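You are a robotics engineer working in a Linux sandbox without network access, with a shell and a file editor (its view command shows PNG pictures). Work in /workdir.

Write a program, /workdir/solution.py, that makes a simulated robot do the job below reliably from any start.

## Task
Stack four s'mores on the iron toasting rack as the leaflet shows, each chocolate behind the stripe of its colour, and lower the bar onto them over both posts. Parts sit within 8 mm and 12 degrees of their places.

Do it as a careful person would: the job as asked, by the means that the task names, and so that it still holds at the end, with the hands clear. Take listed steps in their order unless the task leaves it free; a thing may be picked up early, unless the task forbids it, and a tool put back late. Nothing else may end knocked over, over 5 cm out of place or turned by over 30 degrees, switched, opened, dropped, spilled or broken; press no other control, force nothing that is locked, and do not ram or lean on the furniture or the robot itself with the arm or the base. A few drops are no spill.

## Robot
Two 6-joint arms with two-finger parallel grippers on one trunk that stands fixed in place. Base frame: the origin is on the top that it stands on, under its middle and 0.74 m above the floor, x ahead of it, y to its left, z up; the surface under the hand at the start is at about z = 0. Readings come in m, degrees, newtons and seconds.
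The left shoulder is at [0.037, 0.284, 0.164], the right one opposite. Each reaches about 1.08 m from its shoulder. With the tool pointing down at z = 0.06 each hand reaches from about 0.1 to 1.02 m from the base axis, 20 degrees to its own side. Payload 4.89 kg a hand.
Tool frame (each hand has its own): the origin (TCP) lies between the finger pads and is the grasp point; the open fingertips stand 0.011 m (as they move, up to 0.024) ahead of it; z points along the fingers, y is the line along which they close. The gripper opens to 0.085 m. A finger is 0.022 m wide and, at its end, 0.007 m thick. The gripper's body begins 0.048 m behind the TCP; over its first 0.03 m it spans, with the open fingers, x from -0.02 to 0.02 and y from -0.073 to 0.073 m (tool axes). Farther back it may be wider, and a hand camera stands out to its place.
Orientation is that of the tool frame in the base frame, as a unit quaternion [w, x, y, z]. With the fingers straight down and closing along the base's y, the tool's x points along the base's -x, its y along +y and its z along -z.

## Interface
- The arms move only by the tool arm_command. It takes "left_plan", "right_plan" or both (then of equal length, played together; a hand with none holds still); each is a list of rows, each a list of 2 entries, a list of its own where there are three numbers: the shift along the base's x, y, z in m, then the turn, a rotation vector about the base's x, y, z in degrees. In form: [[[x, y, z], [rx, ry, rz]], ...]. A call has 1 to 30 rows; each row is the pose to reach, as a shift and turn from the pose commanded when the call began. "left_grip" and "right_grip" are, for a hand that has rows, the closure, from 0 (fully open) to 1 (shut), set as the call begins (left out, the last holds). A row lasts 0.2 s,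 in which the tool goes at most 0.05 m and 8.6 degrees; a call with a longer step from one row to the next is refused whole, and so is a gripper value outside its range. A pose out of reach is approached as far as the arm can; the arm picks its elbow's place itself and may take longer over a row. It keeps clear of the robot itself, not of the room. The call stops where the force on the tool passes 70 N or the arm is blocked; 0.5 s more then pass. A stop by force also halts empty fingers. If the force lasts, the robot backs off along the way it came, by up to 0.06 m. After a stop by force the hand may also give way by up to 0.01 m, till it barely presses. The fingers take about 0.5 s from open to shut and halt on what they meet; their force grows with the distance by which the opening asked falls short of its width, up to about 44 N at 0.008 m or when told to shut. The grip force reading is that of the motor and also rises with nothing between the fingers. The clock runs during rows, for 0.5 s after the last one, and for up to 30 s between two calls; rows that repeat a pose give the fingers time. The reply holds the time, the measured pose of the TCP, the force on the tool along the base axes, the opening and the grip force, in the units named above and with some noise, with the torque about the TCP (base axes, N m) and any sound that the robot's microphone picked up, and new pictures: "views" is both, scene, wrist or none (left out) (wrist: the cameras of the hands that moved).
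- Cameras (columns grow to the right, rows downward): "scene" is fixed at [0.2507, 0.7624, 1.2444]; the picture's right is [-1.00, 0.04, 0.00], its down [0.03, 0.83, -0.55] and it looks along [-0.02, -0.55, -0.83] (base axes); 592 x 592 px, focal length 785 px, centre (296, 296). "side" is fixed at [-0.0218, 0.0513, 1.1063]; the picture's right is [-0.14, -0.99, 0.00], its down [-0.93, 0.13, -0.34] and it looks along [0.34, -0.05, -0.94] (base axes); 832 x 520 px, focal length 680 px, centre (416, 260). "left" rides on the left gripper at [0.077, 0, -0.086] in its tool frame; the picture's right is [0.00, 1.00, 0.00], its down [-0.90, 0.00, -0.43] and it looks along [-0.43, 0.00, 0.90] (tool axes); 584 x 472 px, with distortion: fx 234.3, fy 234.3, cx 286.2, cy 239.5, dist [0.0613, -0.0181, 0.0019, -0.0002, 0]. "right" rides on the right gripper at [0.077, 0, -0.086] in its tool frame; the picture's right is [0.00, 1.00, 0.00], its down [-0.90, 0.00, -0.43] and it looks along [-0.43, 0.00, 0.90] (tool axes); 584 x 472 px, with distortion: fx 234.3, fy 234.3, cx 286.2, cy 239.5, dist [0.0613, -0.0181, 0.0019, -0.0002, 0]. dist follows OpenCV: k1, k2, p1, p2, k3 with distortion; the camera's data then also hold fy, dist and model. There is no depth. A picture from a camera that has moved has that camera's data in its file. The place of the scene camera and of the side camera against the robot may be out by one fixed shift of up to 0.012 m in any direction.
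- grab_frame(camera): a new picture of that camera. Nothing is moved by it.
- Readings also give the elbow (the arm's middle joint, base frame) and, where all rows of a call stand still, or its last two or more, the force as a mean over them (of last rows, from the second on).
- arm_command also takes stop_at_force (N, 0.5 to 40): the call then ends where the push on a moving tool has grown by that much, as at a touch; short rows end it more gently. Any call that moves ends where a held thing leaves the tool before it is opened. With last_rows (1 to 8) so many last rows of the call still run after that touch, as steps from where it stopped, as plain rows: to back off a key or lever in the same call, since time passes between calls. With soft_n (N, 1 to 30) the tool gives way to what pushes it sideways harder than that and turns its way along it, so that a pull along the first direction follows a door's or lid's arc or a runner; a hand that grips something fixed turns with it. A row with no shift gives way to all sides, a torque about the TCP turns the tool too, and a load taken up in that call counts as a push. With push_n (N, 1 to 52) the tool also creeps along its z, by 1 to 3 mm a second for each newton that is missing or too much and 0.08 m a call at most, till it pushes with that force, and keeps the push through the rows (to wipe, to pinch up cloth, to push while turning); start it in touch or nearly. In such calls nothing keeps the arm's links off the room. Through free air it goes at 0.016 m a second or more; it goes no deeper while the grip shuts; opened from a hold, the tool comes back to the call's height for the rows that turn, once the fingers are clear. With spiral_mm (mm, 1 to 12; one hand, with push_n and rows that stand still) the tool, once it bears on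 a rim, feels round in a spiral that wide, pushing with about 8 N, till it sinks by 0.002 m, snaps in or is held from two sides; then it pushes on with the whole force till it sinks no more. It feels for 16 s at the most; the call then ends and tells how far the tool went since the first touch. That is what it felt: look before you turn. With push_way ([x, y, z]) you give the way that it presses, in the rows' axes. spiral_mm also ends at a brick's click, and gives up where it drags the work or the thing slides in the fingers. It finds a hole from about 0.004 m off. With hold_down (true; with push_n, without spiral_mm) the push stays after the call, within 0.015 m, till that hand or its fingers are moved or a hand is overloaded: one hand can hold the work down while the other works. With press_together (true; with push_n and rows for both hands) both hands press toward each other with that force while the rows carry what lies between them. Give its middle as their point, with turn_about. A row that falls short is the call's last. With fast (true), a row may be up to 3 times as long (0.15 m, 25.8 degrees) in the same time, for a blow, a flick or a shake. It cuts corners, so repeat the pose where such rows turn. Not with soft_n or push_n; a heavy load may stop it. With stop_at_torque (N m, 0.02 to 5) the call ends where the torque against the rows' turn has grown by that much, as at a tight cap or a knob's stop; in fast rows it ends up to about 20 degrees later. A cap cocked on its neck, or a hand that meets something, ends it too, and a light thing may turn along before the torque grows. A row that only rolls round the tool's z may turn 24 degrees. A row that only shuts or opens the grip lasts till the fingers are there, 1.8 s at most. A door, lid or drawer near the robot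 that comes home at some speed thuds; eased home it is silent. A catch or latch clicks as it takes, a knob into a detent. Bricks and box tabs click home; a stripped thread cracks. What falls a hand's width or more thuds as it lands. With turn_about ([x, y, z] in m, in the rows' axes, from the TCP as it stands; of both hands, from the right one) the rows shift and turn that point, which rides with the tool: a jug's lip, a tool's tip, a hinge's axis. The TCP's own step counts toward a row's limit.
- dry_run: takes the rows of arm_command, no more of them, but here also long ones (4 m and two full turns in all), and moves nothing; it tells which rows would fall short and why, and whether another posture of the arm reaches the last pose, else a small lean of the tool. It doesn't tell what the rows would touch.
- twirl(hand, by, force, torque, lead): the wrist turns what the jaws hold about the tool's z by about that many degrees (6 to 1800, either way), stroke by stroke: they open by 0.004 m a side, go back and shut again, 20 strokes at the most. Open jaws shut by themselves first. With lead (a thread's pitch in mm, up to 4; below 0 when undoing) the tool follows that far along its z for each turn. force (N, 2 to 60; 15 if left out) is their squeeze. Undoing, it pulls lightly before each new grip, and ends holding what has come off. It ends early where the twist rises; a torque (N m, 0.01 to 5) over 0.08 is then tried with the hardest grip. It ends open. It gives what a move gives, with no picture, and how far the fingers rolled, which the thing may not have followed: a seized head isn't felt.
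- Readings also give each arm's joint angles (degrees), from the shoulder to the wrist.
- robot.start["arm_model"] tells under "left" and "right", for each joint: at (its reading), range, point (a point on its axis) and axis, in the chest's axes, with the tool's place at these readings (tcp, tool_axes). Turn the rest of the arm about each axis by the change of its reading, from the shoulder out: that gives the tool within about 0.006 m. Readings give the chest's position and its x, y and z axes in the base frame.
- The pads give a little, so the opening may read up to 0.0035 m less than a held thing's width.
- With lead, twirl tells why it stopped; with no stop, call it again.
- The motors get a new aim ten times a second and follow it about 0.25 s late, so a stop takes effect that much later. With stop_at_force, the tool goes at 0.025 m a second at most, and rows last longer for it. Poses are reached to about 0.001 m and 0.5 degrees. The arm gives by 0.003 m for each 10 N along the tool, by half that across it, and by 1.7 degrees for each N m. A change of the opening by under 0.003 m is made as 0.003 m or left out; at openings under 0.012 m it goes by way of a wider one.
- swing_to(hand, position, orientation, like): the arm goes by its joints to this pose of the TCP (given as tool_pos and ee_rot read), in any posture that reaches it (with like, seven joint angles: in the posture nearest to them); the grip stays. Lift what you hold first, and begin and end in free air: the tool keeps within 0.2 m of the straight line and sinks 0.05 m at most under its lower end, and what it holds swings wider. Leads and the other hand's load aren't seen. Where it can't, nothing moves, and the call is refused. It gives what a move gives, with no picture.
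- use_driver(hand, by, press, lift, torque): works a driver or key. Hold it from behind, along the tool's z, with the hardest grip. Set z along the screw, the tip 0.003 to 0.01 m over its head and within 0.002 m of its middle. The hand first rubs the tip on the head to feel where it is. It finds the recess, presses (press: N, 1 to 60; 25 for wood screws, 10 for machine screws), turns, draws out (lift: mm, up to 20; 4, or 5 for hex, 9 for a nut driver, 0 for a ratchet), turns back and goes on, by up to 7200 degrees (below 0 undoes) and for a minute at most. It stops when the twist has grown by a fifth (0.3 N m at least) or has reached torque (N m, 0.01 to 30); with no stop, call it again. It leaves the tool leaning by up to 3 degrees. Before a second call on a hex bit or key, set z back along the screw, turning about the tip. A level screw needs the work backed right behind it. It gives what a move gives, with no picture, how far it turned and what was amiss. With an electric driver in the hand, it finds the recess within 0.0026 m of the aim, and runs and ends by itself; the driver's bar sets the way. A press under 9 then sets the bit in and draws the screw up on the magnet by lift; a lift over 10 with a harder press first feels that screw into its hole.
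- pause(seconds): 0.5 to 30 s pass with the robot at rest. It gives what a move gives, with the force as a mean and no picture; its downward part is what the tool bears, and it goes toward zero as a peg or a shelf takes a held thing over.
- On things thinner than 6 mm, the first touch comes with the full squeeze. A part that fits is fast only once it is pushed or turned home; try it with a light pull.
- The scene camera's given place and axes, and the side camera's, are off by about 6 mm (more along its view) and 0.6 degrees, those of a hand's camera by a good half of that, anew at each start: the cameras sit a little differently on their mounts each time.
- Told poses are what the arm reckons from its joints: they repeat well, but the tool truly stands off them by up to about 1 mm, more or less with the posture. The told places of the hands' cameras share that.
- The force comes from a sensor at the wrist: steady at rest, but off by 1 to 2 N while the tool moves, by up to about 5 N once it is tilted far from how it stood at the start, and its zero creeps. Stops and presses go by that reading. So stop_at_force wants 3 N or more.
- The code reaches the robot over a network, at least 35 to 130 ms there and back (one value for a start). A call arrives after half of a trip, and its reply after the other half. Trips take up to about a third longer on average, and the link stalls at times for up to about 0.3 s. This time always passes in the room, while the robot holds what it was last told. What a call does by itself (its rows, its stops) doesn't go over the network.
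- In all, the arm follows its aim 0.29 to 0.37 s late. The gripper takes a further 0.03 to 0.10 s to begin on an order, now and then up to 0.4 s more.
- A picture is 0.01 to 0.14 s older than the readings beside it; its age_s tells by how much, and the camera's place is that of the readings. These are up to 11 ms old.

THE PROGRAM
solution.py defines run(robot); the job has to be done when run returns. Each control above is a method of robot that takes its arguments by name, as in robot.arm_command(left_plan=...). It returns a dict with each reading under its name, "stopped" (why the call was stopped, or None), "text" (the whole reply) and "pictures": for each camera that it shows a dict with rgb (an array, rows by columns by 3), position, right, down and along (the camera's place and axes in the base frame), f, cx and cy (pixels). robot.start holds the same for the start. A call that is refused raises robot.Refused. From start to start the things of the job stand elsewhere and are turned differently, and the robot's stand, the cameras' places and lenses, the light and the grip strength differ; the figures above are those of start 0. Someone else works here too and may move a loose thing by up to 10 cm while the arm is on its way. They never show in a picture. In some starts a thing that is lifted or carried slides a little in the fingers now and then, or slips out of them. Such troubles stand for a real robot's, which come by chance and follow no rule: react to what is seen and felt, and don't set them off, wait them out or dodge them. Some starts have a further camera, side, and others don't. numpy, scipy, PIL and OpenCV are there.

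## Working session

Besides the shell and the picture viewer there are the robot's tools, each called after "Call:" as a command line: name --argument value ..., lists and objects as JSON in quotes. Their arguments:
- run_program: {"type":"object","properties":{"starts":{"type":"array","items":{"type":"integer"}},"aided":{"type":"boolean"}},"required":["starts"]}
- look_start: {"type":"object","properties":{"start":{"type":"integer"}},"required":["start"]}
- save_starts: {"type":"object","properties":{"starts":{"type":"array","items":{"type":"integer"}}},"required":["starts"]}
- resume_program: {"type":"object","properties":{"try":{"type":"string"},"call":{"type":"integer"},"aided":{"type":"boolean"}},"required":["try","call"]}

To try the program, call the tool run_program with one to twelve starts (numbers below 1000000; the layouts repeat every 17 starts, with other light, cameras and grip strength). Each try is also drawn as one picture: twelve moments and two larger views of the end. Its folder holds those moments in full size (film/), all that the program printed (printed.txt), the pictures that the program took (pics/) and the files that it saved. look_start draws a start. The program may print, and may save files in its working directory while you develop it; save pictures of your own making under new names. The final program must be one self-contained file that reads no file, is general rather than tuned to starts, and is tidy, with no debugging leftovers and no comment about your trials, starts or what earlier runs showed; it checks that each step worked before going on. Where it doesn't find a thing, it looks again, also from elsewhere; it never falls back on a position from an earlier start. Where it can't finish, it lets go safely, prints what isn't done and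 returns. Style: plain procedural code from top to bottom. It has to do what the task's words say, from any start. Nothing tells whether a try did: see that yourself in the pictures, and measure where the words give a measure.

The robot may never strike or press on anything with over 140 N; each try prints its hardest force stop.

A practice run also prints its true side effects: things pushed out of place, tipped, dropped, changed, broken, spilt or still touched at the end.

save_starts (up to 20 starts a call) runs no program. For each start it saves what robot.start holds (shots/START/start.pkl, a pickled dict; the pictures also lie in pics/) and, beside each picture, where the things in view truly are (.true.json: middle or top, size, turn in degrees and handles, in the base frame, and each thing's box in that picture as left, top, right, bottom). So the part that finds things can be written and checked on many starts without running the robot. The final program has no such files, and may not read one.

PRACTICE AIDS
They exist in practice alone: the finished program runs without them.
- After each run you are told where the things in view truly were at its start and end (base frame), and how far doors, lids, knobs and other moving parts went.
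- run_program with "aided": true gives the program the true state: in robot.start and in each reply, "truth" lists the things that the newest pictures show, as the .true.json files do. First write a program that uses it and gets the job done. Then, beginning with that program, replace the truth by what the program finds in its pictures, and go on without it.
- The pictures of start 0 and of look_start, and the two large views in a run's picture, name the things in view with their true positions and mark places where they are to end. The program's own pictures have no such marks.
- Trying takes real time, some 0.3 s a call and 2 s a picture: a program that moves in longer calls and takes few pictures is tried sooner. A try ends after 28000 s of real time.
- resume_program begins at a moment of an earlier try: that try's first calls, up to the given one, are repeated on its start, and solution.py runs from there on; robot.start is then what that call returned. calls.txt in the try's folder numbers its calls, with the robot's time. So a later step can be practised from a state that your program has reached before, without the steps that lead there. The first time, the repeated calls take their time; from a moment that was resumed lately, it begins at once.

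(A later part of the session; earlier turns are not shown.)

```bash
cd /workdir && cat src/20_search.py src/30_arms.py
```

```text
# ---------------------------------------------------------------- finding things

# Level of a thing's pattern, level of its origin, size of a cell, least score, most guesses in a picture.
SEARCH = {"rack": (PLATE_TOP, 0, 0.003, 0.9, 1), "bar": (0.004, 0, 0.003, 0.55, 1), "leaflet": (0, 0, 0.004, 1.1, 1),
          "cracker": (0.0215, 0.0183, 0.00125, 0.9, 10), "chocolate": (0.021, 0.0185, 0.00125, 0.9, 6),
          "marshmallow": (0.015, 0.015, 0.002, 0.45, 6)}


def from_above(view, z, step, span=0.42):
    """The picture laid out on the level z around the camera: colours, where they hold, and the grid."""
    ticks = np.arange(-span, span, step)
    x, y = view["pose"][:2, 3]
    grid = np.stack(np.meshgrid(ticks + x, ticks + y, [z], indexing="ij"), -1)[:, :, 0]
    pixels = project(view, grid)
    return sample(view["rgb"], pixels), sample(view["free"], pixels) > 0.99, grid


def edge_field(colours, valid):
    """Edges as a doubled angle, of length near one wherever the contrast is clear."""
    level = cv2.blur(colours, (5, 5)) + 10
    gx, gy = (cv2.Sobel(colours, -1, *order) / (8 * level) for order in ((0, 1), (1, 0)))
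    energy = (gx * gx + gy * gy).mean(2)
    field = np.dstack([(gx * gx - gy * gy).mean(2), (2 * gx * gy).mean(2)]) / (energy + 0.03 ** 2)[..., None]
    return field * cv2.erode(valid.astype(np.uint8), np.ones((5, 5)))[..., None]


def mark_field(colours, valid, size, sign, contrast):
    """Marks narrower than size cells that are darker (sign -1) or lighter (1) than what surrounds them."""
    grey = sign * np.log(colours.mean(2) + 10)
    marks = cv2.morphologyEx(grey, cv2.MORPH_TOPHAT, np.ones((size, size), np.uint8))
    return np.minimum(marks / contrast, 1) * cv2.erode(valid.astype(np.uint8), np.ones((size + 2, size + 2)))


def rectangle(length, width, middle=(0, 0), count=120):
    """Points on a rectangle's sides with the angle of each side's normal."""
    corners = np.array([(1, -1), (1, 1), (-1, 1), (-1, -1), (1, -1)]) * (length / 2, width / 2) + middle
    return np.array([(*point, side * np.pi / 2) for side in range(4) for point in np.linspace(
        corners[side], corners[side + 1], max(2, round(count * (width, length)[side % 2] / (2 * length + 2 * width))))])


def best_places(score, grid, apart, least, count):
    """Cells of the highest separate peaks of a score."""
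    size = 2 * round(apart / (grid[1, 0, 0] - grid[0, 0, 0])) + 1
    rows, columns = np.nonzero((score >= cv2.dilate(score, np.ones((size, size)))) & (score > least))
    order = np.argsort(-score[rows, columns])[:count]
    return list(zip(rows[order], columns[order]))


def vote(field, grid, sides, marks, yaws):
    """Best score and yaw in each cell for a flat pattern of sides and weighted marks."""
    step = grid[1, 0, 0] - grid[0, 0, 0]
    half = int(np.linalg.norm(np.vstack([sides, marks])[:, :2], axis=1).max() / step) + 4
    layers = [np.pad(field[..., k].astype(np.float32), half) for k in range(3)]
    best, best_yaw = np.full(field.shape[:2], -9, np.float32), np.zeros(field.shape[:2])
    for yaw in yaws:
        doubled, score = 2 * (sides[:, 2] + np.radians(yaw)), 0
        for layer, points, weights in zip(layers, (sides, sides, marks),
                                          (np.cos(doubled) / len(sides), np.sin(doubled) / len(sides), marks[:, 2])):
            kernel = np.zeros((2 * half + 1, 2 * half + 1), np.float32)
            cells = np.round(points[:, :2] @ turn(z=yaw)[:2, :2].T / step).astype(int) + half
            np.add.at(kernel, tuple(cells.T), weights)
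            score = score + cv2.matchTemplate(layer, cv2.GaussianBlur(kernel, (0, 0), 0.6), cv2.TM_CCORR)
        best_yaw[score > best] = yaw
        best = np.maximum(best, score)
    return best, best_yaw


def weighted(plus, minus):
    return np.array([(*p, 1 / len(plus)) for p in plus] + [(*p, -1 / len(minus)) for p in minus])


def round_score(view, field, grid):
    """How well the silhouette of a standing marshmallow fits each cell."""
    step = grid[1, 0, 0] - grid[0, 0, 0]
    slant = (grid[..., :2] - view["pose"][:2, 3]) / (view["pose"][2, 3] - grid[0, 0, 2])
    cells = np.dstack(np.indices(grid.shape[:2]))
    field = cv2.GaussianBlur(field, (0, 0), 0.8)
    votes = []
    for normal in disc((0, 0, 0), 1, 24)[:, :2]:
        sweep = np.clip(4 * (slant @ normal), -1, 1)[..., None] * slant
        found = sample(field, (cells + (0.016 * normal + 0.012 * sweep) / step)[..., ::-1])
        votes.append(found @ np.float32([normal[0] ** 2 - normal[1] ** 2, 2 * normal[0] * normal[1]]))
    return np.mean(votes, 0)


def pattern(kind, view, colours, valid):
    """How a flat thing looks from above: its marks in the picture, its sides, its weighted marks, its yaws."""
    if kind == "cracker":
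        between = list(product((-0.021, -0.007, 0.007, 0.021), repeat=2))
        return (mark_field(colours, valid, 5, -1, 0.08), rectangle(0.055, 0.055), weighted(DOTS, between),
                np.arange(0, 90, 6))
    if kind == "chocolate":
        groove = np.linspace(-0.016, 0.016, 12)
        marks = weighted([(t, 0) for t in groove] + [(0, t) for t in groove],
                         list(product((-0.013, -0.007, 0.007, 0.013), repeat=2)))
        return mark_field(colours, valid, 7, -1, 0.2), rectangle(0.039, 0.039), marks, np.arange(0, 90, 7.5)
    if kind == "rack":
        along = [x + t for x in BAYS for t in np.linspace(-0.014, 0.014, 5)]
        brackets = [(x + a, b) for x in BAYS for a, b in product((-0.03, 0.03), repeat=2)]
        marks = weighted(brackets + [(x, STRIPE_Y) for x in along], [(x, -STRIPE_Y - 0.008) for x in along])
        return (mark_field(colours, valid, 7, 1, 0.3), rectangle(0.39, 0.094, (0, -0.005), 300), marks,
                np.arange(0, 360, 2.5))
    if kind == "bar":
        eyes = [(x + 0.0115 * np.cos(a), 0.0115 * np.sin(a), a) for x in POSTS for a in np.arange(0, 6.28, 0.16)]
        marks = weighted([(x, 0) for x in POSTS], [(x, 0) for x in BAYS]) * (1, 1, 0.3)
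        return (mark_field(colours, valid, 5, -1, 0.5), np.vstack([rectangle(0.33, 0.0166, count=200), eyes]), marks,
                np.arange(0, 180, 1.5))
    foot = np.linspace(-0.21, 0.21, 100)
    beside = [(0.012, side * y) for side in (-1, 1) for y in np.linspace(0.225, 0.26, 20)]
    white = np.minimum(colours.min(2) / np.percentile(view["rgb"].min(2), 95), 1) * valid
    return (white, np.column_stack([0 * foot, foot, 0 * foot]),
            weighted([(0.012, y) for y in foot], [(-0.012, y) for y in foot] + beside), np.arange(-45, 45, 2))


def guesses(view, kind, lift):
    """Rough poses at which one picture may show a thing of this kind, lying that much higher than usual."""
    level, middle, step, least, count = SEARCH[kind]
    colours, valid, grid = from_above(view, level + lift, step, min(0.45, 1.4 * view["pose"][2, 3]))
    field = edge_field(colours, valid)
    if kind == "marshmallow":
        score, yaw = round_score(view, field, grid), np.zeros(valid.shape)
    else:
        marked, *rest = pattern(kind, view, colours, valid)
        score, yaw = vote(np.dstack([field, marked]), grid, *rest)
    return [(score[cell], frame((*grid[cell][:2], middle + lift), turn(z=yaw[cell])))
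            for cell in best_places(score, grid, 0.02, least, count)]


def showing(views, pose, kind, share=None):
    """The views in which the gripper and the picture's border leave enough of a thing free."""
    share = share or (0.55 if kind in HEIGHT else 0.3)
    points = apply(pose, np.vstack([body for body, _, _ in SHAPES[kind]]))
    return [view for view in views if sample(view["free"], project(view, points)[None]).mean() >= share]


def likeness(view, pose, kind):
    """How well a thing's outline, and its marks if it has any, lie on the edges in a picture, 0 to 1."""
    edges = find_edges(view, pose, SHAPES[kind], 2)
    if kind in ("cracker", "chocolate"):
        return np.sqrt(match(edges, edges["piece"] == 0) * match(edges, edges["piece"] > 0))
    return match(edges)


def stands_out(view, pose):
    """How far a marshmallow's outline is lighter inside than outside, 0 to 1."""
    points, _ = outline(view, pose, SHAPES["marshmallow"][0][0], 0.003)
    inside, outside = sample(view["rgb"], project(view, apply(pose, [0.8 * points, 1.2 * points]))).mean(2)
    return min(1.0, np.mean(inside > outside + 5) / 0.8)


def quality(views, pose, kind, loose=False):
    """A thing's likeness in the two views that show it best; a loose marshmallow has to stand out, too."""
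    scores = sorted(likeness(view, pose, kind) * (stands_out(view, pose) if loose and kind == "marshmallow" else 1)
                    for view in views)[-2:]
    return np.mean(scores) * (1 if len(scores) == 2 else 0.9) if scores else 0.0


def levelled(pose):
    return frame(pose[:3, 3], turn(z=yaw_of(pose)))


def slide_to_fit(views, pose, kind, reaches=(8, 5, 3, 2)):
    """Refines a pose along the table only."""
    round_one = kind == "marshmallow" and tilt_of(pose) < 1
    return fit_pose(views, pose, SHAPES[kind], (0.004, 0.004, 0, 0, 0, 0 if round_one else 4), reaches)


def settle(views, pose, kind):
    """Fits a piece of food in all directions; where it stands level or on a known top, it is held to that."""
    pose = fit_pose(views, pose, SHAPES[kind], (0.004, 0.004, 0.004, 8, 8, 8), (3, 2))
    if tilt_of(pose) < (11 if kind == "marshmallow" else 5):
        pose = fit_pose(views, levelled(pose), SHAPES[kind], (0.004, 0.004, 0.004, 0, 0, 4), (2,))
        off = min(np.array([0, BOARD_TOP, RAIL_TOP]) + HEIGHT[kind] / 2 - pose[2, 3], key=abs)
        if abs(off) < 0.002:
            pose = slide_to_fit(views, shifted(pose, (0, 0, off)), kind, (2,))
    return pose


def work_out(views, view, guess, kind):
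    """Makes a pose that fits all views of a guess from one view."""
    shape, eye = SHAPES[kind], view["pose"][:3, 3]
    if kind not in HEIGHT:
        sigma = (0.01, 0.01, 0.01, 3, 3, 3) if guess[2, 3] > 0 else (0.01, 0.01, 0, 0, 0, 3)
        return fit_pose(views, guess, shape, sigma, (12, 8, 5, 3, 2))
    ray = (guess[:3, 3] - eye) / (guess[2, 3] - eye[2])
    on_ray = [shifted(guess, ray * lift) for lift in np.arange(-0.015, 0.025, 0.0075)]
    pose = max(on_ray, key=lambda trial: sum(match(find_edges(other, trial, shape, 3)) for other in views))
    pose = fit_pose(views, pose, shape, (0.005, 0.005, 0.005, 0, 0, 8), (5, 3))
    if kind == "marshmallow":
        axes = [np.eye(3)] + [turn(z=yaw) @ turn(y=90) for yaw in (0, 45, 90, 135)]
        tried = [fit_pose(views, frame(pose[:3, 3], rotation), shape, (0.004, 0.004, 0.004, 20, 20, 20), (4, 3))
                 for rotation in axes]
        pose = max(tried, key=lambda trial: sum(likeness(other, trial, kind) for other in views))
    return settle(views, pose, kind)


def credible(views, pose, kind):
    """Whether a fit is a thing of this kind. Many things look a little like a marshmallow on its side."""
    lowest = apply(pose, SHAPES[kind][0][0])[:, 2].min()
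    on_its_side = kind == "marshmallow" and tilt_of(pose) > 60
    return (pose[2, 3] > -0.001 and not (on_its_side and lowest < -0.002)
            and quality(views, pose, kind, loose=True) > (0.81 if on_its_side else 0.64))


def find(views, kind, count, taken=(), lift=0.0):
    """Up to count things of a kind, apart from each other and from the known ones, given as kind and pose."""
    guessed = [(score, view, guess) for view in views for score, guess in guesses(view, kind, lift)]
    found, tried = [], []
    for _, view, guess in sorted(guessed, key=lambda entry: -entry[0]):
        others = showing(views, guess, kind)
        if len(found) == count or not others or any(gap(guess, other) < 0.008 for other in tried):
            continue
        tried.append(guess)
        pose = work_out(others, view, guess, kind)
        apart = all(gap(pose, other) > 0.024 or pose[2, 3] - other[2, 3] > (0.03 if name == kind else 0.005)
                    for name, other in [*taken, *((kind, other) for other in found)])
        if apart and credible(others, pose, kind):
            found.append(pose)
    return found


def brightness(views, pose, points):
    """Lightness of a patch in the view that has the least glare on it."""
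    pixels = [(view, project(view, apply(pose, points))[None]) for view in views]
    return min((np.median(sample(view["rgb"], at)[..., 1]) for view, at in pixels
                if sample(view["free"], at).min() > 0.99), default=np.nan)


# ---------------------------------------------------------------- room for the arms and hands

SIDE = {"left": 1, "right": -1}
WIDE_OPEN = 0.085
ROWS = 28

# Points on the things, for keeping the hand clear of them.
SOLIDS = {
    "rack": np.vstack([lattice((x, 0, POST_TOP / 2), (0.007, 0.007, POST_TOP)) for x in POSTS]),
    "cracker": lattice((0, 0, 0), (0.056, 0.056, 0.0065)),
    "chocolate": lattice((0, 0, 0), (0.04, 0.04, 0.007)),
    "marshmallow": barrel(0, [(0.006, -0.015), (0.013, -0.015), (0.016, -0.009), (0.016, 0), (0.016, 0.009),
                              (0.013, 0.015), (0.006, 0.015)], 16),
    "bar": np.vstack([lattice((0, 0, HANDLE_TOP), (0.077, 0.018, 0)),
                      lattice((0, 0, EYE_TOP / 2), (0.38, 0.02, EYE_TOP), 0.01)]),
    "leaflet": lattice((0, 0, 0.15), (0, 0.42, 0.3), 0.012) @ turn(y=27).T,
    "trunk": lattice((0.04, 0, 0.058), (0.08, 0.09, 0.116), 0.015),
}


def arm_foot(hand):
    return np.array([0.06, 0.42 * SIDE[hand], 0.164])


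def strain(hand, tool):
    """How near a pose is to the arm's limits, the trunk and the other arm: 0 if easy, infinite if out of bounds."""
    wrist = tool[:3, 3] - 0.242 * tool[:3, 2] - arm_foot(hand)
    pan = np.arctan2(wrist[1], wrist[0]) + SIDE[hand] * np.arcsin(0.134 / max(np.hypot(*wrist[:2]), 0.135))
    ahead = np.array([np.cos(pan), np.sin(pan), 0])
    link = tool[2, 2] * -ahead + (0, 0, tool[:3, 2] @ ahead)
    link /= np.linalg.norm(link)
    forearm = wrist - 0.1 * link
    near, roll = forearm @ ahead, np.degrees(np.arctan2(tool[:3, 1] @ link, -tool[:3, 0] @ link))
    flange = tool[:3, 3] - 0.15 * tool[:3, 2]
    parked_shoulder = (0.115, -0.333 * SIDE[hand], 0.235)
    used = np.array([(0.17 - near) / 0.065, (np.hypot(near, forearm[2]) - 0.76) / 0.045, (abs(roll) - 140) / 27,
                     (abs(np.degrees(pan)) - 65) / 60, (0.26 - np.linalg.norm(flange - parked_shoulder)) / 0.075,
                     (0.15 - np.hypot(*flange[:2])) / 0.08])
    return np.inf if used.max() > 1 else 3 * (np.maximum(used, 0) ** 2).sum()


def hand_boxes(width, opening):
    """Lowest and highest corners of the boxes that hold one half of a hand that closes from opening to width."""
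    tip = tip_depth(width)
    return np.array([[(-0.011, width / 2, tip - 0.033), (0.011, opening / 2 + 0.008, tip)],
                     [(-0.016, width / 2, tip - 0.05), (0.016, opening / 2 + 0.026, tip - 0.033)],
                     [(-0.02, width / 2, -0.048), (0.02, min(opening / 2 + 0.04, 0.073), tip - 0.05)],
                     [(-0.02, 0, -0.08), (0.02, 0.073, -0.048)],
                     [(-0.057, 0, -0.125), (0.1, 0.028, -0.075)],
                     [(-0.048, 0, -0.3), (0.048, 0.048, -0.08)]])


def clearance(tool, boxes, points):
    """Least distance from the hand to the points, and from all but the pads to what lies flat on the table."""
    local = (points - tool[:3, 3]) @ tool[:3, :3]
    local[:, 1] = np.abs(local[:, 1])
    local = local[(np.abs(local[:, :2]) < np.abs(boxes[..., :2]).max((0, 1)) + 0.03).all(1)]
    outside = np.maximum(boxes[:, 0] - local[:, None], local[:, None] - boxes[:, 1]).max(2)
    corners = boxes[1:6] * tool[2, :3]
    corners[..., 1] = -np.abs(corners[..., 1])
    return min(outside.min(initial=0.03), tool[2, 3] + corners.min(1).sum(1).min() - RAIL_TOP)


def stacked(world):
    """Kind and pose of each part on the rack."""
    return [(part["kind"], world["rack"] @ part["seat"]) for stack in world["stacks"] for part in stack]


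def lying(world, without=None):
    """Kind and pose of the loose parts and of the bar."""
    return [(thing["kind"], thing["pose"]) for thing in world["loose"] + [world["bar"]]
            if thing is not without and thing["pose"] is not None]


def solid_points(bodies):
    return np.vstack([np.empty((0, 3))] + [apply(pose, SOLIDS[kind]) for kind, pose in bodies if pose is not None])


def obstacles(world, without=None):
    fixed = [("rack", world["rack"]), ("leaflet", world["leaflet"]), ("trunk", frame())]
    return solid_points(fixed + stacked(world) + lying(world, without))


def covered(pose, kind, points):
    """Whether something lies in the upper half of a part at this pose, or above it."""
    local = apply(inverse(frame(pose[:3, 3]) if kind == "marshmallow" else pose), points)
    reach = np.linalg.norm(local[local[:, 2] > 0, :2], 2 if kind == "marshmallow" else np.inf, axis=1)
    return bool((reach < WIDTH[kind] / 2 - 0.003).any())


# ---------------------------------------------------------------- moving

def tool_pose(world, hand):
    w, x, y, z = world["now"][hand + "_ee_rot"]
    return frame(world["now"][hand + "_tool_pos"], Rotation.from_quat([x, y, z, w]).as_matrix())


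def rows_of(start, path):
    """The poses as shifts and turns from start; a turn goes on beyond 180 degrees where the path does."""
    rows, twist = [], np.zeros(3)
    for pose in path:
        short = turn_of(pose[:3, :3] @ start[:3, :3].T)
        long = short - 360 * short / (np.linalg.norm(short) + 1e-9)
        twist = min((short, long), key=lambda way: np.linalg.norm(way - twist))
        rows.append([(pose[:3, 3] - start[:3, 3]).tolist(), twist.tolist()])
    return rows


def follow(world, paths, opening=None, **options):
    """Takes each hand along its poses; tells why the arms were stopped, if they were."""
    starts = {hand: tool_pose(world, hand) for hand in paths}
    count = max(len(path) for path in paths.values())
    paths = {hand: path + path[-1:] * (count - len(path)) for hand, path in paths.items()}
    for first in range(0, count, ROWS):
        orders = {hand + "_plan": rows_of(starts[hand], path[first:first + ROWS]) for hand, path in paths.items()}
        if opening is not None and first == 0:
            orders.update({hand + "_grip": 1 - opening / WIDE_OPEN for hand in paths})
        world["now"].update(world["robot"].arm_command(**orders, **options))
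        if world["now"]["stopped"]:
            return world["now"]["stopped"]
        starts = {hand: path[:first + ROWS][-1] for hand, path in paths.items()}
    return None


def move(world, paths, opening=None):
    """Follows the paths through free air and checks that the hands got there."""
    stopped = follow(world, {hand: path + path[-1:] * 2 for hand, path in paths.items()}, opening)
    if stopped:
        raise Trouble(f"the arm was {stopped}")
    for hand, path in paths.items():
        reached = tool_pose(world, hand)
        if (np.linalg.norm(reached[:3, 3] - path[-1][:3, 3]) > 0.006
                or np.linalg.norm(turn_of(reached[:3, :3] @ path[-1][:3, :3].T)) > 3):
            world["refused"].append((hand, path[-1]))
            raise Trouble(f"the {hand} arm fell short")


def look(world, hand):
    picture = world["robot"].grab_frame(camera=hand)["pictures"][hand]
    mount = world["mounts"].get(hand, frame())
    return make_view(hand, picture, tool_pose(world, hand), world["now"][hand + "_grip_width"], mount)


def straight(a, b, step=0.02):
    """Poses on the line from a to b."""
    shift, twist = b[:3, 3] - a[:3, 3], turn_of(b[:3, :3] @ a[:3, :3].T)
    count = int(np.ceil(max(np.linalg.norm(shift) / step, np.linalg.norm(twist) / 4, 1)))
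    return [frame(a[:3, 3] + shift * t, turn(*(twist * t)) @ a[:3, :3]) for t in np.arange(1, count + 1) / count]


def sweep(hand, a, b, extra_turn):
    """Poses from a to b on a curve round the arm's foot, starting and ending gently."""
    def numbers(pose):
        x, y, z = pose[:3, 3] - arm_foot(hand)
        swing = np.cross((0, 0, -1), pose[:3, 2])
        swing *= np.degrees(np.arccos(min(1, -pose[2, 2]))) / (np.linalg.norm(swing) + 1e-9)
        heading = yaw_of(turn(*-swing) @ pose[:3, :3] @ pointing_down(0).T)
        return np.array([np.hypot(x, y), np.arctan2(y, x), z, heading, *swing])

    def pose_of(radius, bearing, z, heading, *swing):
        return frame(arm_foot(hand) + (radius * np.cos(bearing), radius * np.sin(bearing), z),
                     turn(*swing) @ pointing_down(heading))

    start = numbers(a)
    change = numbers(b) - start
    change[3] = wrap(change[3]) - np.sign(wrap(change[3])) * extra_turn
    length = np.linalg.norm(change[:3] * (1, start[0] + max(change[0], 0), 1))
    count = int(np.ceil(max(length / 0.04, (abs(change[3]) + np.linalg.norm(change[4:])) / 6.3, 1))) + 3
    pace = np.minimum(np.minimum(np.arange(count), np.arange(count)[::-1]) + 1, 4)
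    return [pose_of(*(start + change * share)) for share in np.cumsum(pace) / pace.sum()]


def route(world, hand, a, b, boxes, without=None):
    """A path from a up, over the things on the table, and down to b."""
    points = obstacles(world, without)
    for level, extra_turn in product((0.1, 0.125, 0.15, 0.2, 0.26, 0.33), (0, 360)):
        up, over = (raised(pose, max(0, level - pose[2, 3])) for pose in (a, b))
        across = sweep(hand, up, over, extra_turn)
        if all(strain(hand, pose) < np.inf and clearance(pose, boxes, points) > 0.014 for pose in across[2:-2]):
            return straight(a, up) + across + straight(over, b)
    return None


def travel(world, goals, opening=None):
    """Takes empty hands to their goals."""
    paths = {hand: route(world, hand, tool_pose(world, hand), goal, hand_boxes(0.03, WIDE_OPEN))
             for hand, goal in goals.items()}
    if None in paths.values():
        raise Trouble("there is no clear way for the arm")
    move(world, paths, opening)


def look_from(world, goals, opening=WIDE_OPEN):
    travel(world, goals, opening)
    return [look(world, hand) for hand in goals]


def park(world, hand):
    goal = frame((0.36, 0.5 * SIDE[hand], 0.55), pointing_down(0))
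    if np.linalg.norm(tool_pose(world, hand)[:3, 3] - goal[:3, 3]) > 0.02:
        travel(world, {hand: goal})


def take_turn(world, hand):
    """Gives one hand the table to itself."""
    park(world, "left" if hand == "right" else "right")
    world["hand"] = hand


def lower(world, hand, goal):
    """Comes down to a pose slowly, stopping at a touch; gives the height that is left."""
    start = tool_pose(world, hand)
    over = raised(goal, max(start[2, 3] - goal[2, 3], 0))
    follow(world, {hand: straight(start, over, 0.004) + straight(over, goal, 0.0018) + [goal]}, stop_at_force=3.5)
    return tool_pose(world, hand)[2, 3] - goal[2, 3]


def lift(world, hand, height):
    tool = tool_pose(world, hand)
    move(world, {hand: straight(tool, raised(tool, height), 0.01)})


def set_fingers(world, hand, opening):
    """Asks for an opening and gives the one that the fingers reach."""
    follow(world, {hand: [tool_pose(world, hand)] * 2}, opening)
    return world["now"][hand + "_grip_width"]
```

```bash
cd /workdir && cat src/40_survey.py src/60_bar.py src/70_run.py
```

```text
# ---------------------------------------------------------------- the survey

# Rounds of camera stations: x, z and lean of both hands, y of the left and of the right one.
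ROUNDS = ([(0.44, 0.25, 0, 0.42, -0.15), (0.44, 0.25, 0, 0.15, -0.42),
           (0.335, 0.22, 25, 0.15, -0.42), (0.335, 0.22, 25, 0.42, -0.15)],
          [(0.33, 0.24, 25, 0.56, -0.02), (0.35, 0.2, 12, 0.28, -0.28), (0.33, 0.24, 25, 0.02, -0.56),
           (0.46, 0.3, -10, 0.0, -0.56), (0.46, 0.3, -10, 0.29, -0.29), (0.46, 0.3, -10, 0.56, 0.0)])
GROOVE_FREE = [(x, y, 0.0035) for x, y in product((-0.012, -0.008, 0.008, 0.012), repeat=2)]


def still_there(views, pose, kind, least=0.66, share=None):
    """A known thing's refined pose, or None where the views no longer show it there."""
    views = showing(views, pose, kind, share) if pose is not None else []
    if not views:
        return None
    fitted = slide_to_fit(views, pose, kind, (4, 3, 2))
    return fitted if gap(fitted, pose) < 0.004 and quality(views, fitted, kind) > least else None


def masked(view, bodies):
    """A view in which some things, given as kind and pose, are left out."""
    free = view["free"].copy()
    for kind, pose in bodies:
        for body, _, _ in SHAPES[kind]:
            blot(view, free, apply(pose, body))
    return dict(view, free=free)


def lock_on(view, rack):
    """The rack's pose as one view has it, whose camera may sit a centimetre off."""
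    trials = [fit_pose([view], rack @ frame((x, y, 0)), SHAPES["rack"], (0.004, 0.004, 0.004, 0.5, 0.5, 1), (8, 5, 3))
              for x, y in product((-0.01, 0, 0.01), (-0.012, -0.006, 0, 0.006, 0.012))]
    return max(trials, key=lambda trial: likeness(view, trial, "rack"))


def calibrate(world, hand, views):
    """Finds how a hand's camera truly sits, from pictures of the rack taken with the hand turned three ways."""
    take_turn(world, hand)
    outward = world["rack"][:2, 3] - arm_foot(hand)[:2]
    spot = arm_foot(hand)[:2] + outward * max(1, 0.3 / np.linalg.norm(outward))
    near = [look_from(world, {hand: frame((spot[0] + ahead, spot[1], 0.16), pointing_down(yaw))})[0]
            for yaw, ahead in ((-90, 0.01), (0, 0.07), (90, 0.01))]
    used = near + showing([view for view in views if view["hand"] == hand], world["rack"], "rack", 0.45)
    sigma = np.array([0.004] * 3 + [0.5] * 3 + [0.006, 0.006, 1.5])
    stripes = np.array([(x, y, PLATE_TOP) for x in BAYS for y in (STRIPE_Y, -STRIPE_Y)])
    seen = [project(view, apply(lock_on(view, world["rack"]), stripes)) for view in near]

    def scenes(d):
        rack = nudged(world["rack"], np.array([d[6], d[7], 0, 0, 0, d[8]]))
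        return [(dict(view, pose=view["told"] @ frame(d[:3], turn(*d[3:6]))), rack, SHAPES["rack"]) for view in used]

    def misses(d):
        return np.concatenate([d / sigma] + [(project(view, apply(rack, stripes)) - pixels).ravel()
                                             for (view, rack, _), pixels in zip(scenes(d), seen)])

    d = fit(scenes, sigma, (5, 4, 3, 2, 2), least_squares(misses, 0 * sigma, x_scale=sigma, loss="soft_l1").x)
    if min(likeness(view, rack, "rack") for view, rack, _ in scenes(d)[:3]) < 0.72:
        raise Trouble("the rack is not where it was seen")
    world["mounts"][hand], world["rack"] = frame(d[:3], turn(*d[3:6])), scenes(d)[0][1]
    views += near
    for view in views:
        view["pose"] = view["told"] @ world["mounts"].get(view["hand"], frame())


def read_stripes(world, views):
    """Notes which bays take white chocolate: the two with the lighter stripes."""
    along = np.linspace(-0.014, 0.014, 8)
    shades = [brightness(views, world["rack"], [(x + t, STRIPE_Y, PLATE_TOP) for t in along]) for x in BAYS]
    if not np.sort(shades)[2] > 1.15 * np.sort(shades)[1] or np.isnan(shades).any():
        raise Trouble("the colours of the stripes can't be told apart")
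    world["white_bays"] = [shade > np.median(shades) for shade in shades]


def missing(world, kind):
    known = [thing["kind"] for thing in world["loose"]] + [known_kind for known_kind, _ in stacked(world)]
    return 4 * LAYERS.count(kind) - known.count(kind)


def recheck_loose(world, views):
    """Forgets the loose parts that are no longer where they were, or were not found there from close by."""
    world["doubts"] += [(thing["kind"], thing["pose"]) for thing in world["loose"] if thing["doubted"]]
    poses = [still_there(views, thing["pose"], thing["kind"]) for thing in world["loose"]]
    world["loose"] = [dict(thing, pose=pose, views=views) for thing, pose in zip(world["loose"], poses)
                      if pose is not None and not thing["doubted"]]


def top_is_gone(world, views, stack):
    """Whether the views show the top of a stack without the part that was put there."""
    kind, pose = stack[-1]["kind"], world["rack"] @ stack[-1]["seat"]
    above = [(name, other) for name, other in lying(world) if other[2, 3] > pose[2, 3] - 0.005]
    views = showing([masked(view, above) for view in views], pose, kind, 0.4)
    return bool(views) and still_there(views, pose, kind, 0.45, 0.4) is None


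def recheck_stacks(world, views):
    """Forgets the tops of stacks that are gone, and looks for them elsewhere."""
    while not any(missing(world, kind) for kind in HEIGHT):
        gone = [stack.pop() for stack in world["stacks"] if stack and top_is_gone(world, views, stack)]
        if not gone:
            return
        find_food(world, views)


def find_food(world, views):
    """Adds the parts that are not known yet to the loose ones."""
    for lift, kind in product((0, -0.015, 0.025), HEIGHT):
        if missing(world, kind):
            taken = [(thing["kind"], thing["pose"]) for thing in world["loose"]] + stacked(world)
            taken += [(name, pose) for name, pose in world["doubts"] if name == kind]
            for pose in find(views, kind, missing(world, kind), taken, lift):
                world["loose"].append({"kind": kind, "pose": pose, "views": views, "strayed": world["surveys"] > 1,
                                       "doubted": False, "shade": brightness(views, pose, GROOVE_FREE)})
    shades = sorted(thing["shade"] for thing in world["loose"] if thing["kind"] == "chocolate")
    if len(shades) == 4:
        world["white_above"] = np.sqrt(shades[1] * shades[2])


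def rough_rack(views):
    """The rack's pose from the one view that shows it best, or None."""
    guessed = [(score, view, guess) for view in views for score, guess in guesses(view, "rack", 0)]
    score, view, guess = max(guessed, key=lambda entry: entry[0], default=(0, None, None))
    return work_out([view], view, guess, "rack") if score > 1.2 else None


def find_again(views, pose, kind, hidden=(), lifts=(0,)):
    """The pose of the rack, the bar or the leaflet, which some things may partly hide; None if it isn't seen."""
    pose = still_there([masked(view, hidden) for view in views], pose, kind, 0.6, 0.15)
    searched = (found for lift in lifts for found in find(views, kind, 1, lift=lift))
    return next(searched, None) if pose is None else pose


def survey(world):
    """Brings the knowledge of where things are up to date, looking from more places while any is missing."""
    views, rack, bar = [], None, world["bar"]
    dx, dy = 0.015 * turn(z=137 * world["surveys"])[:2, 0] * (world["surveys"] > 0)
    world["surveys"] += 1
    for stations in ROUNDS:
        for x, z, lean, *ys in stations:
            views += look_from(world, {hand: frame((x + dx, y + dy, z), pointing_down(0, lean))
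                                       for hand, y in zip(SIDE, ys)})
        if len(world["mounts"]) < len(SIDE):
            world["rack"] = rough_rack(views)
            if world["rack"] is None:
                continue
            for hand in SIDE:
                calibrate(world, hand, views)
            park(world, "right")
        if world["leaflet"] is None:
            world["leaflet"] = find_again(views, None, "leaflet")
        bar["pose"] = find_again(views, bar["pose"], "bar", lifts=(0, 0.01, 0.03, STACK_TOP))
        rack = find_again(views, world["rack"], "rack", stacked(world))
        if rack is None:
            continue
        world["rack"] = rack
        if world["white_bays"] is None:
            read_stripes(world, views)
        recheck_loose(world, views)
        find_food(world, views)
        recheck_stacks(world, views)
        if not (world["leaflet"] is None or bar["pose"] is None or any(missing(world, kind) for kind in HEIGHT)):
            return
    if rack is None:
        raise Trouble("the rack is not to be seen")
    if world["doubts"]:
        world["doubts"].clear()
        find_food(world, views)


# ---------------------------------------------------------------- the bar

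CAMERA_AT = np.array([0.077, 0, -0.086])
ENDS = np.array([(x, 0, 0) for x in POSTS])
# Shifts along and across the rack at which the eyes are offered to the posts, one after the other.
OFFERS = ((0, 0), (0, 0.002), (0, -0.002), (0.002, 0), (-0.002, 0), (0.002, 0.002), (-0.002, -0.002),
          (0.002, -0.002), (-0.002, 0.002))


def overhead(pose, level, side):
    """The tool's pose with the camera straight above the rack or the bar, which lies across the picture."""
    axes = pointing_down(yaw_of(pose) + side)
    return frame(pose[:3, 3] + (0, 0, level + 0.21) - axes @ CAMERA_AT, axes)


def ends_off(pose, goal):
    """How far each end of the bar is from its goal, in the goal's axes."""
    return apply(inverse(goal) @ pose, ENDS) - ENDS


def over_the_bays(world):
    points = solid_points([("bar", world["bar"]["pose"])])
    return any(covered(world["rack"] @ seat(bay, 0), "cracker", points) for bay in range(len(BAYS)))


def plan_bar(world, goal):
    """The easiest way to take the bar to a pose, with both ends of the way seen from the same side."""
    bar, points, jobs = world["bar"], obstacles(world, world["bar"]), []
    if bar["pose"] is None:
        raise Trouble("the bar is not to be seen")
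    for hand, lean, side, start in product(SIDE, LEANS[:5], (90, -90), twins(bar["pose"], "bar")):
        end = max(twins(goal, "bar"), key=lambda twin: twin[:3, 0] @ start[:3, 0])
        grip = hold("bar", lean)
        cost = sum(burden(world, hand, pose @ grip, "bar", points) + strain(hand, overhead(pose, EYE_TOP, side))
                   for pose in (start, end))
        jobs.append({"thing": bar, "hand": hand, "hold": grip, "from": start, "to": end, "side": side, "cost": cost})
    for job in sorted(jobs, key=lambda job: job["cost"]):
        if job["cost"] < np.inf and can_do(world, job):
            return job
    raise Trouble("neither arm can carry the bar")


def see_eyes(view, pose):
    """The bar's pose as the holes of its eyes tell it."""
    seen = fit_pose([view], pose, SHAPES["bar"], (0.003, 0.003, 0, 0, 0, 1))
    seen = fit_pose([view], seen, SHAPES["eyes"], (0.002, 0.002, 0.001, 0, 0, 0.5), (3, 2, 2))
    if likeness(view, seen, "bar") < 0.55 or gap(seen, pose) > 0.005:
        raise Trouble("the bar is not where it was")
    return raised(seen, pose[2, 3] - seen[2, 3])


def pick_up_bar(world, job):
    """Grips the bar by its handle."""
    hand, nominal = job["hand"], job["hold"]
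    view, = look_from(world, {hand: overhead(job["from"], EYE_TOP, job["side"])})
    pose = see_eyes(view, job["from"])
    travel(world, {hand: raised(pose @ nominal, HOVER)}, WIDTH["bar"] + PLAY)
    see_again(look(world, hand), pose, "bar", 0.004)
    reach_down(world, job, pose)
    see_again(look(world, hand), pose, "bar", 0.004)
    close_on(world, job, pose, GRIP["bar"])
    # The flat pads square the handle up, so of its turns in the hand only that about the closing line is left.
    pitch = turn_of(job["hold"][:3, :3] @ nominal[:3, :3].T)[1]
    job["hold"] = frame(job["hold"][:3, 3] * (1, 0, 1), turn(y=pitch) @ nominal[:3, :3])


def bar_off(world, job, goal):
    return ends_off(tool_pose(world, job["hand"]) @ inverse(job["hold"]), goal)


def thread(world, job, rack):
    """Feels both eyes onto the posts. An eye that lands on a tip stops the hand or tilts it."""
    hand = job["hand"]
    for shift in OFFERS:
        above = raised(rack @ frame((*shift, 0)), POST_TOP + 0.006)
        if lower(world, hand, above @ job["hold"]) > 0.003:
            raise Trouble("the bar met something above the posts")
        for _ in range(6):
            if np.abs(bar_off(world, job, above)[:, :2]).max() > 0.0007:
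                follow(world, {hand: [above @ job["hold"]] * 2})
        lower(world, hand, raised(tool_pose(world, hand), -0.016))
        if bar_off(world, job, rack)[:, 2].max() < POST_TOP - 0.007:
            return
        lift(world, hand, 0.016)
    raise Trouble("the eyes do not go over the posts")


def put_bar_on(world):
    """Lowers the bar over both posts onto the s'mores."""
    job = plan_bar(world, raised(world["rack"], STACK_TOP))
    hand = job["hand"]
    view, = look_from(world, {hand: overhead(job["to"], POST_TOP - STACK_TOP, job["side"])})
    rack = max(twins(see_rack(world, view), "bar"), key=lambda twin: twin[:3, 0] @ job["to"][:3, 0])
    pick_up_bar(world, job)
    view = carry(world, job, raised(rack, STACK_TOP))
    see_rack(world, view, [("bar", view["tool"] @ inverse(job["hold"]))])
    thread(world, job, rack)
    tool = tool_pose(world, hand)
    lower(world, hand, raised(tool, STACK_TOP - bar_off(world, job, rack)[:, 2].mean()))
    world["bar"]["pose"] = raised(rack, STACK_TOP)
    let_go(world, job)


def put_bar_aside(world):
    """Takes the bar off the rack and lays it where it lay at first."""
    job = plan_bar(world, world["bar_home"])
    pick_up_bar(world, job)
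    carry(world, job, job["to"])
    lower(world, job["hand"], job["to"] @ job["hold"])
    world["bar"]["pose"] = job["to"]
    let_go(world, job)


def bar_is_on(world):
    """Whether, seen from above, the bar rests on the four s'mores with a post through each eye."""
    hand, tool = min(((hand, overhead(world["rack"], POST_TOP, side)) for hand, side in product(SIDE, (90, -90))),
                     key=lambda way: strain(*way) + (way[0] != world["hand"]))
    take_turn(world, hand)
    view, = look_from(world, {hand: tool})
    goal = raised(see_rack(world, view), STACK_TOP)
    pose = fit_pose([view], goal, SHAPES["bar"], (0.003, 0.003, 0.003, 0, 0.5, 1))
    return (likeness(view, pose, "bar") > 0.55 and (np.abs(ends_off(pose, goal)) < (0.003, 0.003, 0.005)).all()
            and not any(top_is_gone(world, [view], stack) for stack in world["stacks"]))


# ---------------------------------------------------------------- the job

def clear_hands(world):
    """Puts back what a hand still holds, and takes both hands out of the way."""
    job = world["job"]
    if job and holding(world, job):
        hand, thing = job["hand"], job["thing"]
        path = route(world, hand, tool_pose(world, hand), raised(job["back"], HOVER),
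                     loaded_boxes(thing["kind"], job["hold"]), thing)
        if path and gap(tool_pose(world, hand), job["back"]) > 0.003:
            follow(world, {hand: path})
        lower(world, hand, job["back"])
    if job:
        let_go(world, job)
    for hand in sorted(SIDE, key=lambda hand: hand != world["hand"]):
        park(world, hand)


def next_stage(world):
    """Surveys the table and does the stage that is due; tells whether the job is done."""
    survey(world)
    for thing in sorted(world["loose"], key=lambda thing: thing["pose"][2, 3]):
        accept(world, thing)
    complete = layers_done(world) == len(LAYERS)
    if over_the_bays(world):
        if complete and bar_is_on(world):
            return True
        put_bar_aside(world)
        return False
    if world["bar_home"] is None:
        world["bar_home"] = world["bar"]["pose"]
    if not complete:
        stack_layer(world)
        return False
    put_bar_on(world)
    return bar_is_on(world)


def run(robot):
    world = {"robot": robot, "now": dict(robot.start), "mounts": {}, "surveys": 0, "hand": "left", "job": None,
             "refused": [], "blocked": [], "doubts": [], "spots": [],
             "rack": None, "leaflet": None, "bar": {"kind": "bar", "pose": None}, "bar_home": None,
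             "loose": [], "stacks": [[] for _ in BAYS], "white_bays": None, "white_above": None}
    done, setbacks = False, (Trouble, robot.Refused, ValueError, cv2.error)
    for _ in range(30):
        try:
            done = done or next_stage(world)
        except setbacks as trouble:
            print(f"Looking again, as {trouble}.")
        try:
            clear_hands(world)
            if done:
                print("The four s'mores are stacked and the bar is on them.")
                return
        except setbacks as trouble:
            print(f"The hands are not clear yet, as {trouble}.")
    print(f"Not done: the bays hold {[len(stack) for stack in world['stacks']]} of {len(LAYERS)} parts each, "
          f"and the bar is {'' if done else 'not '}on.")
```

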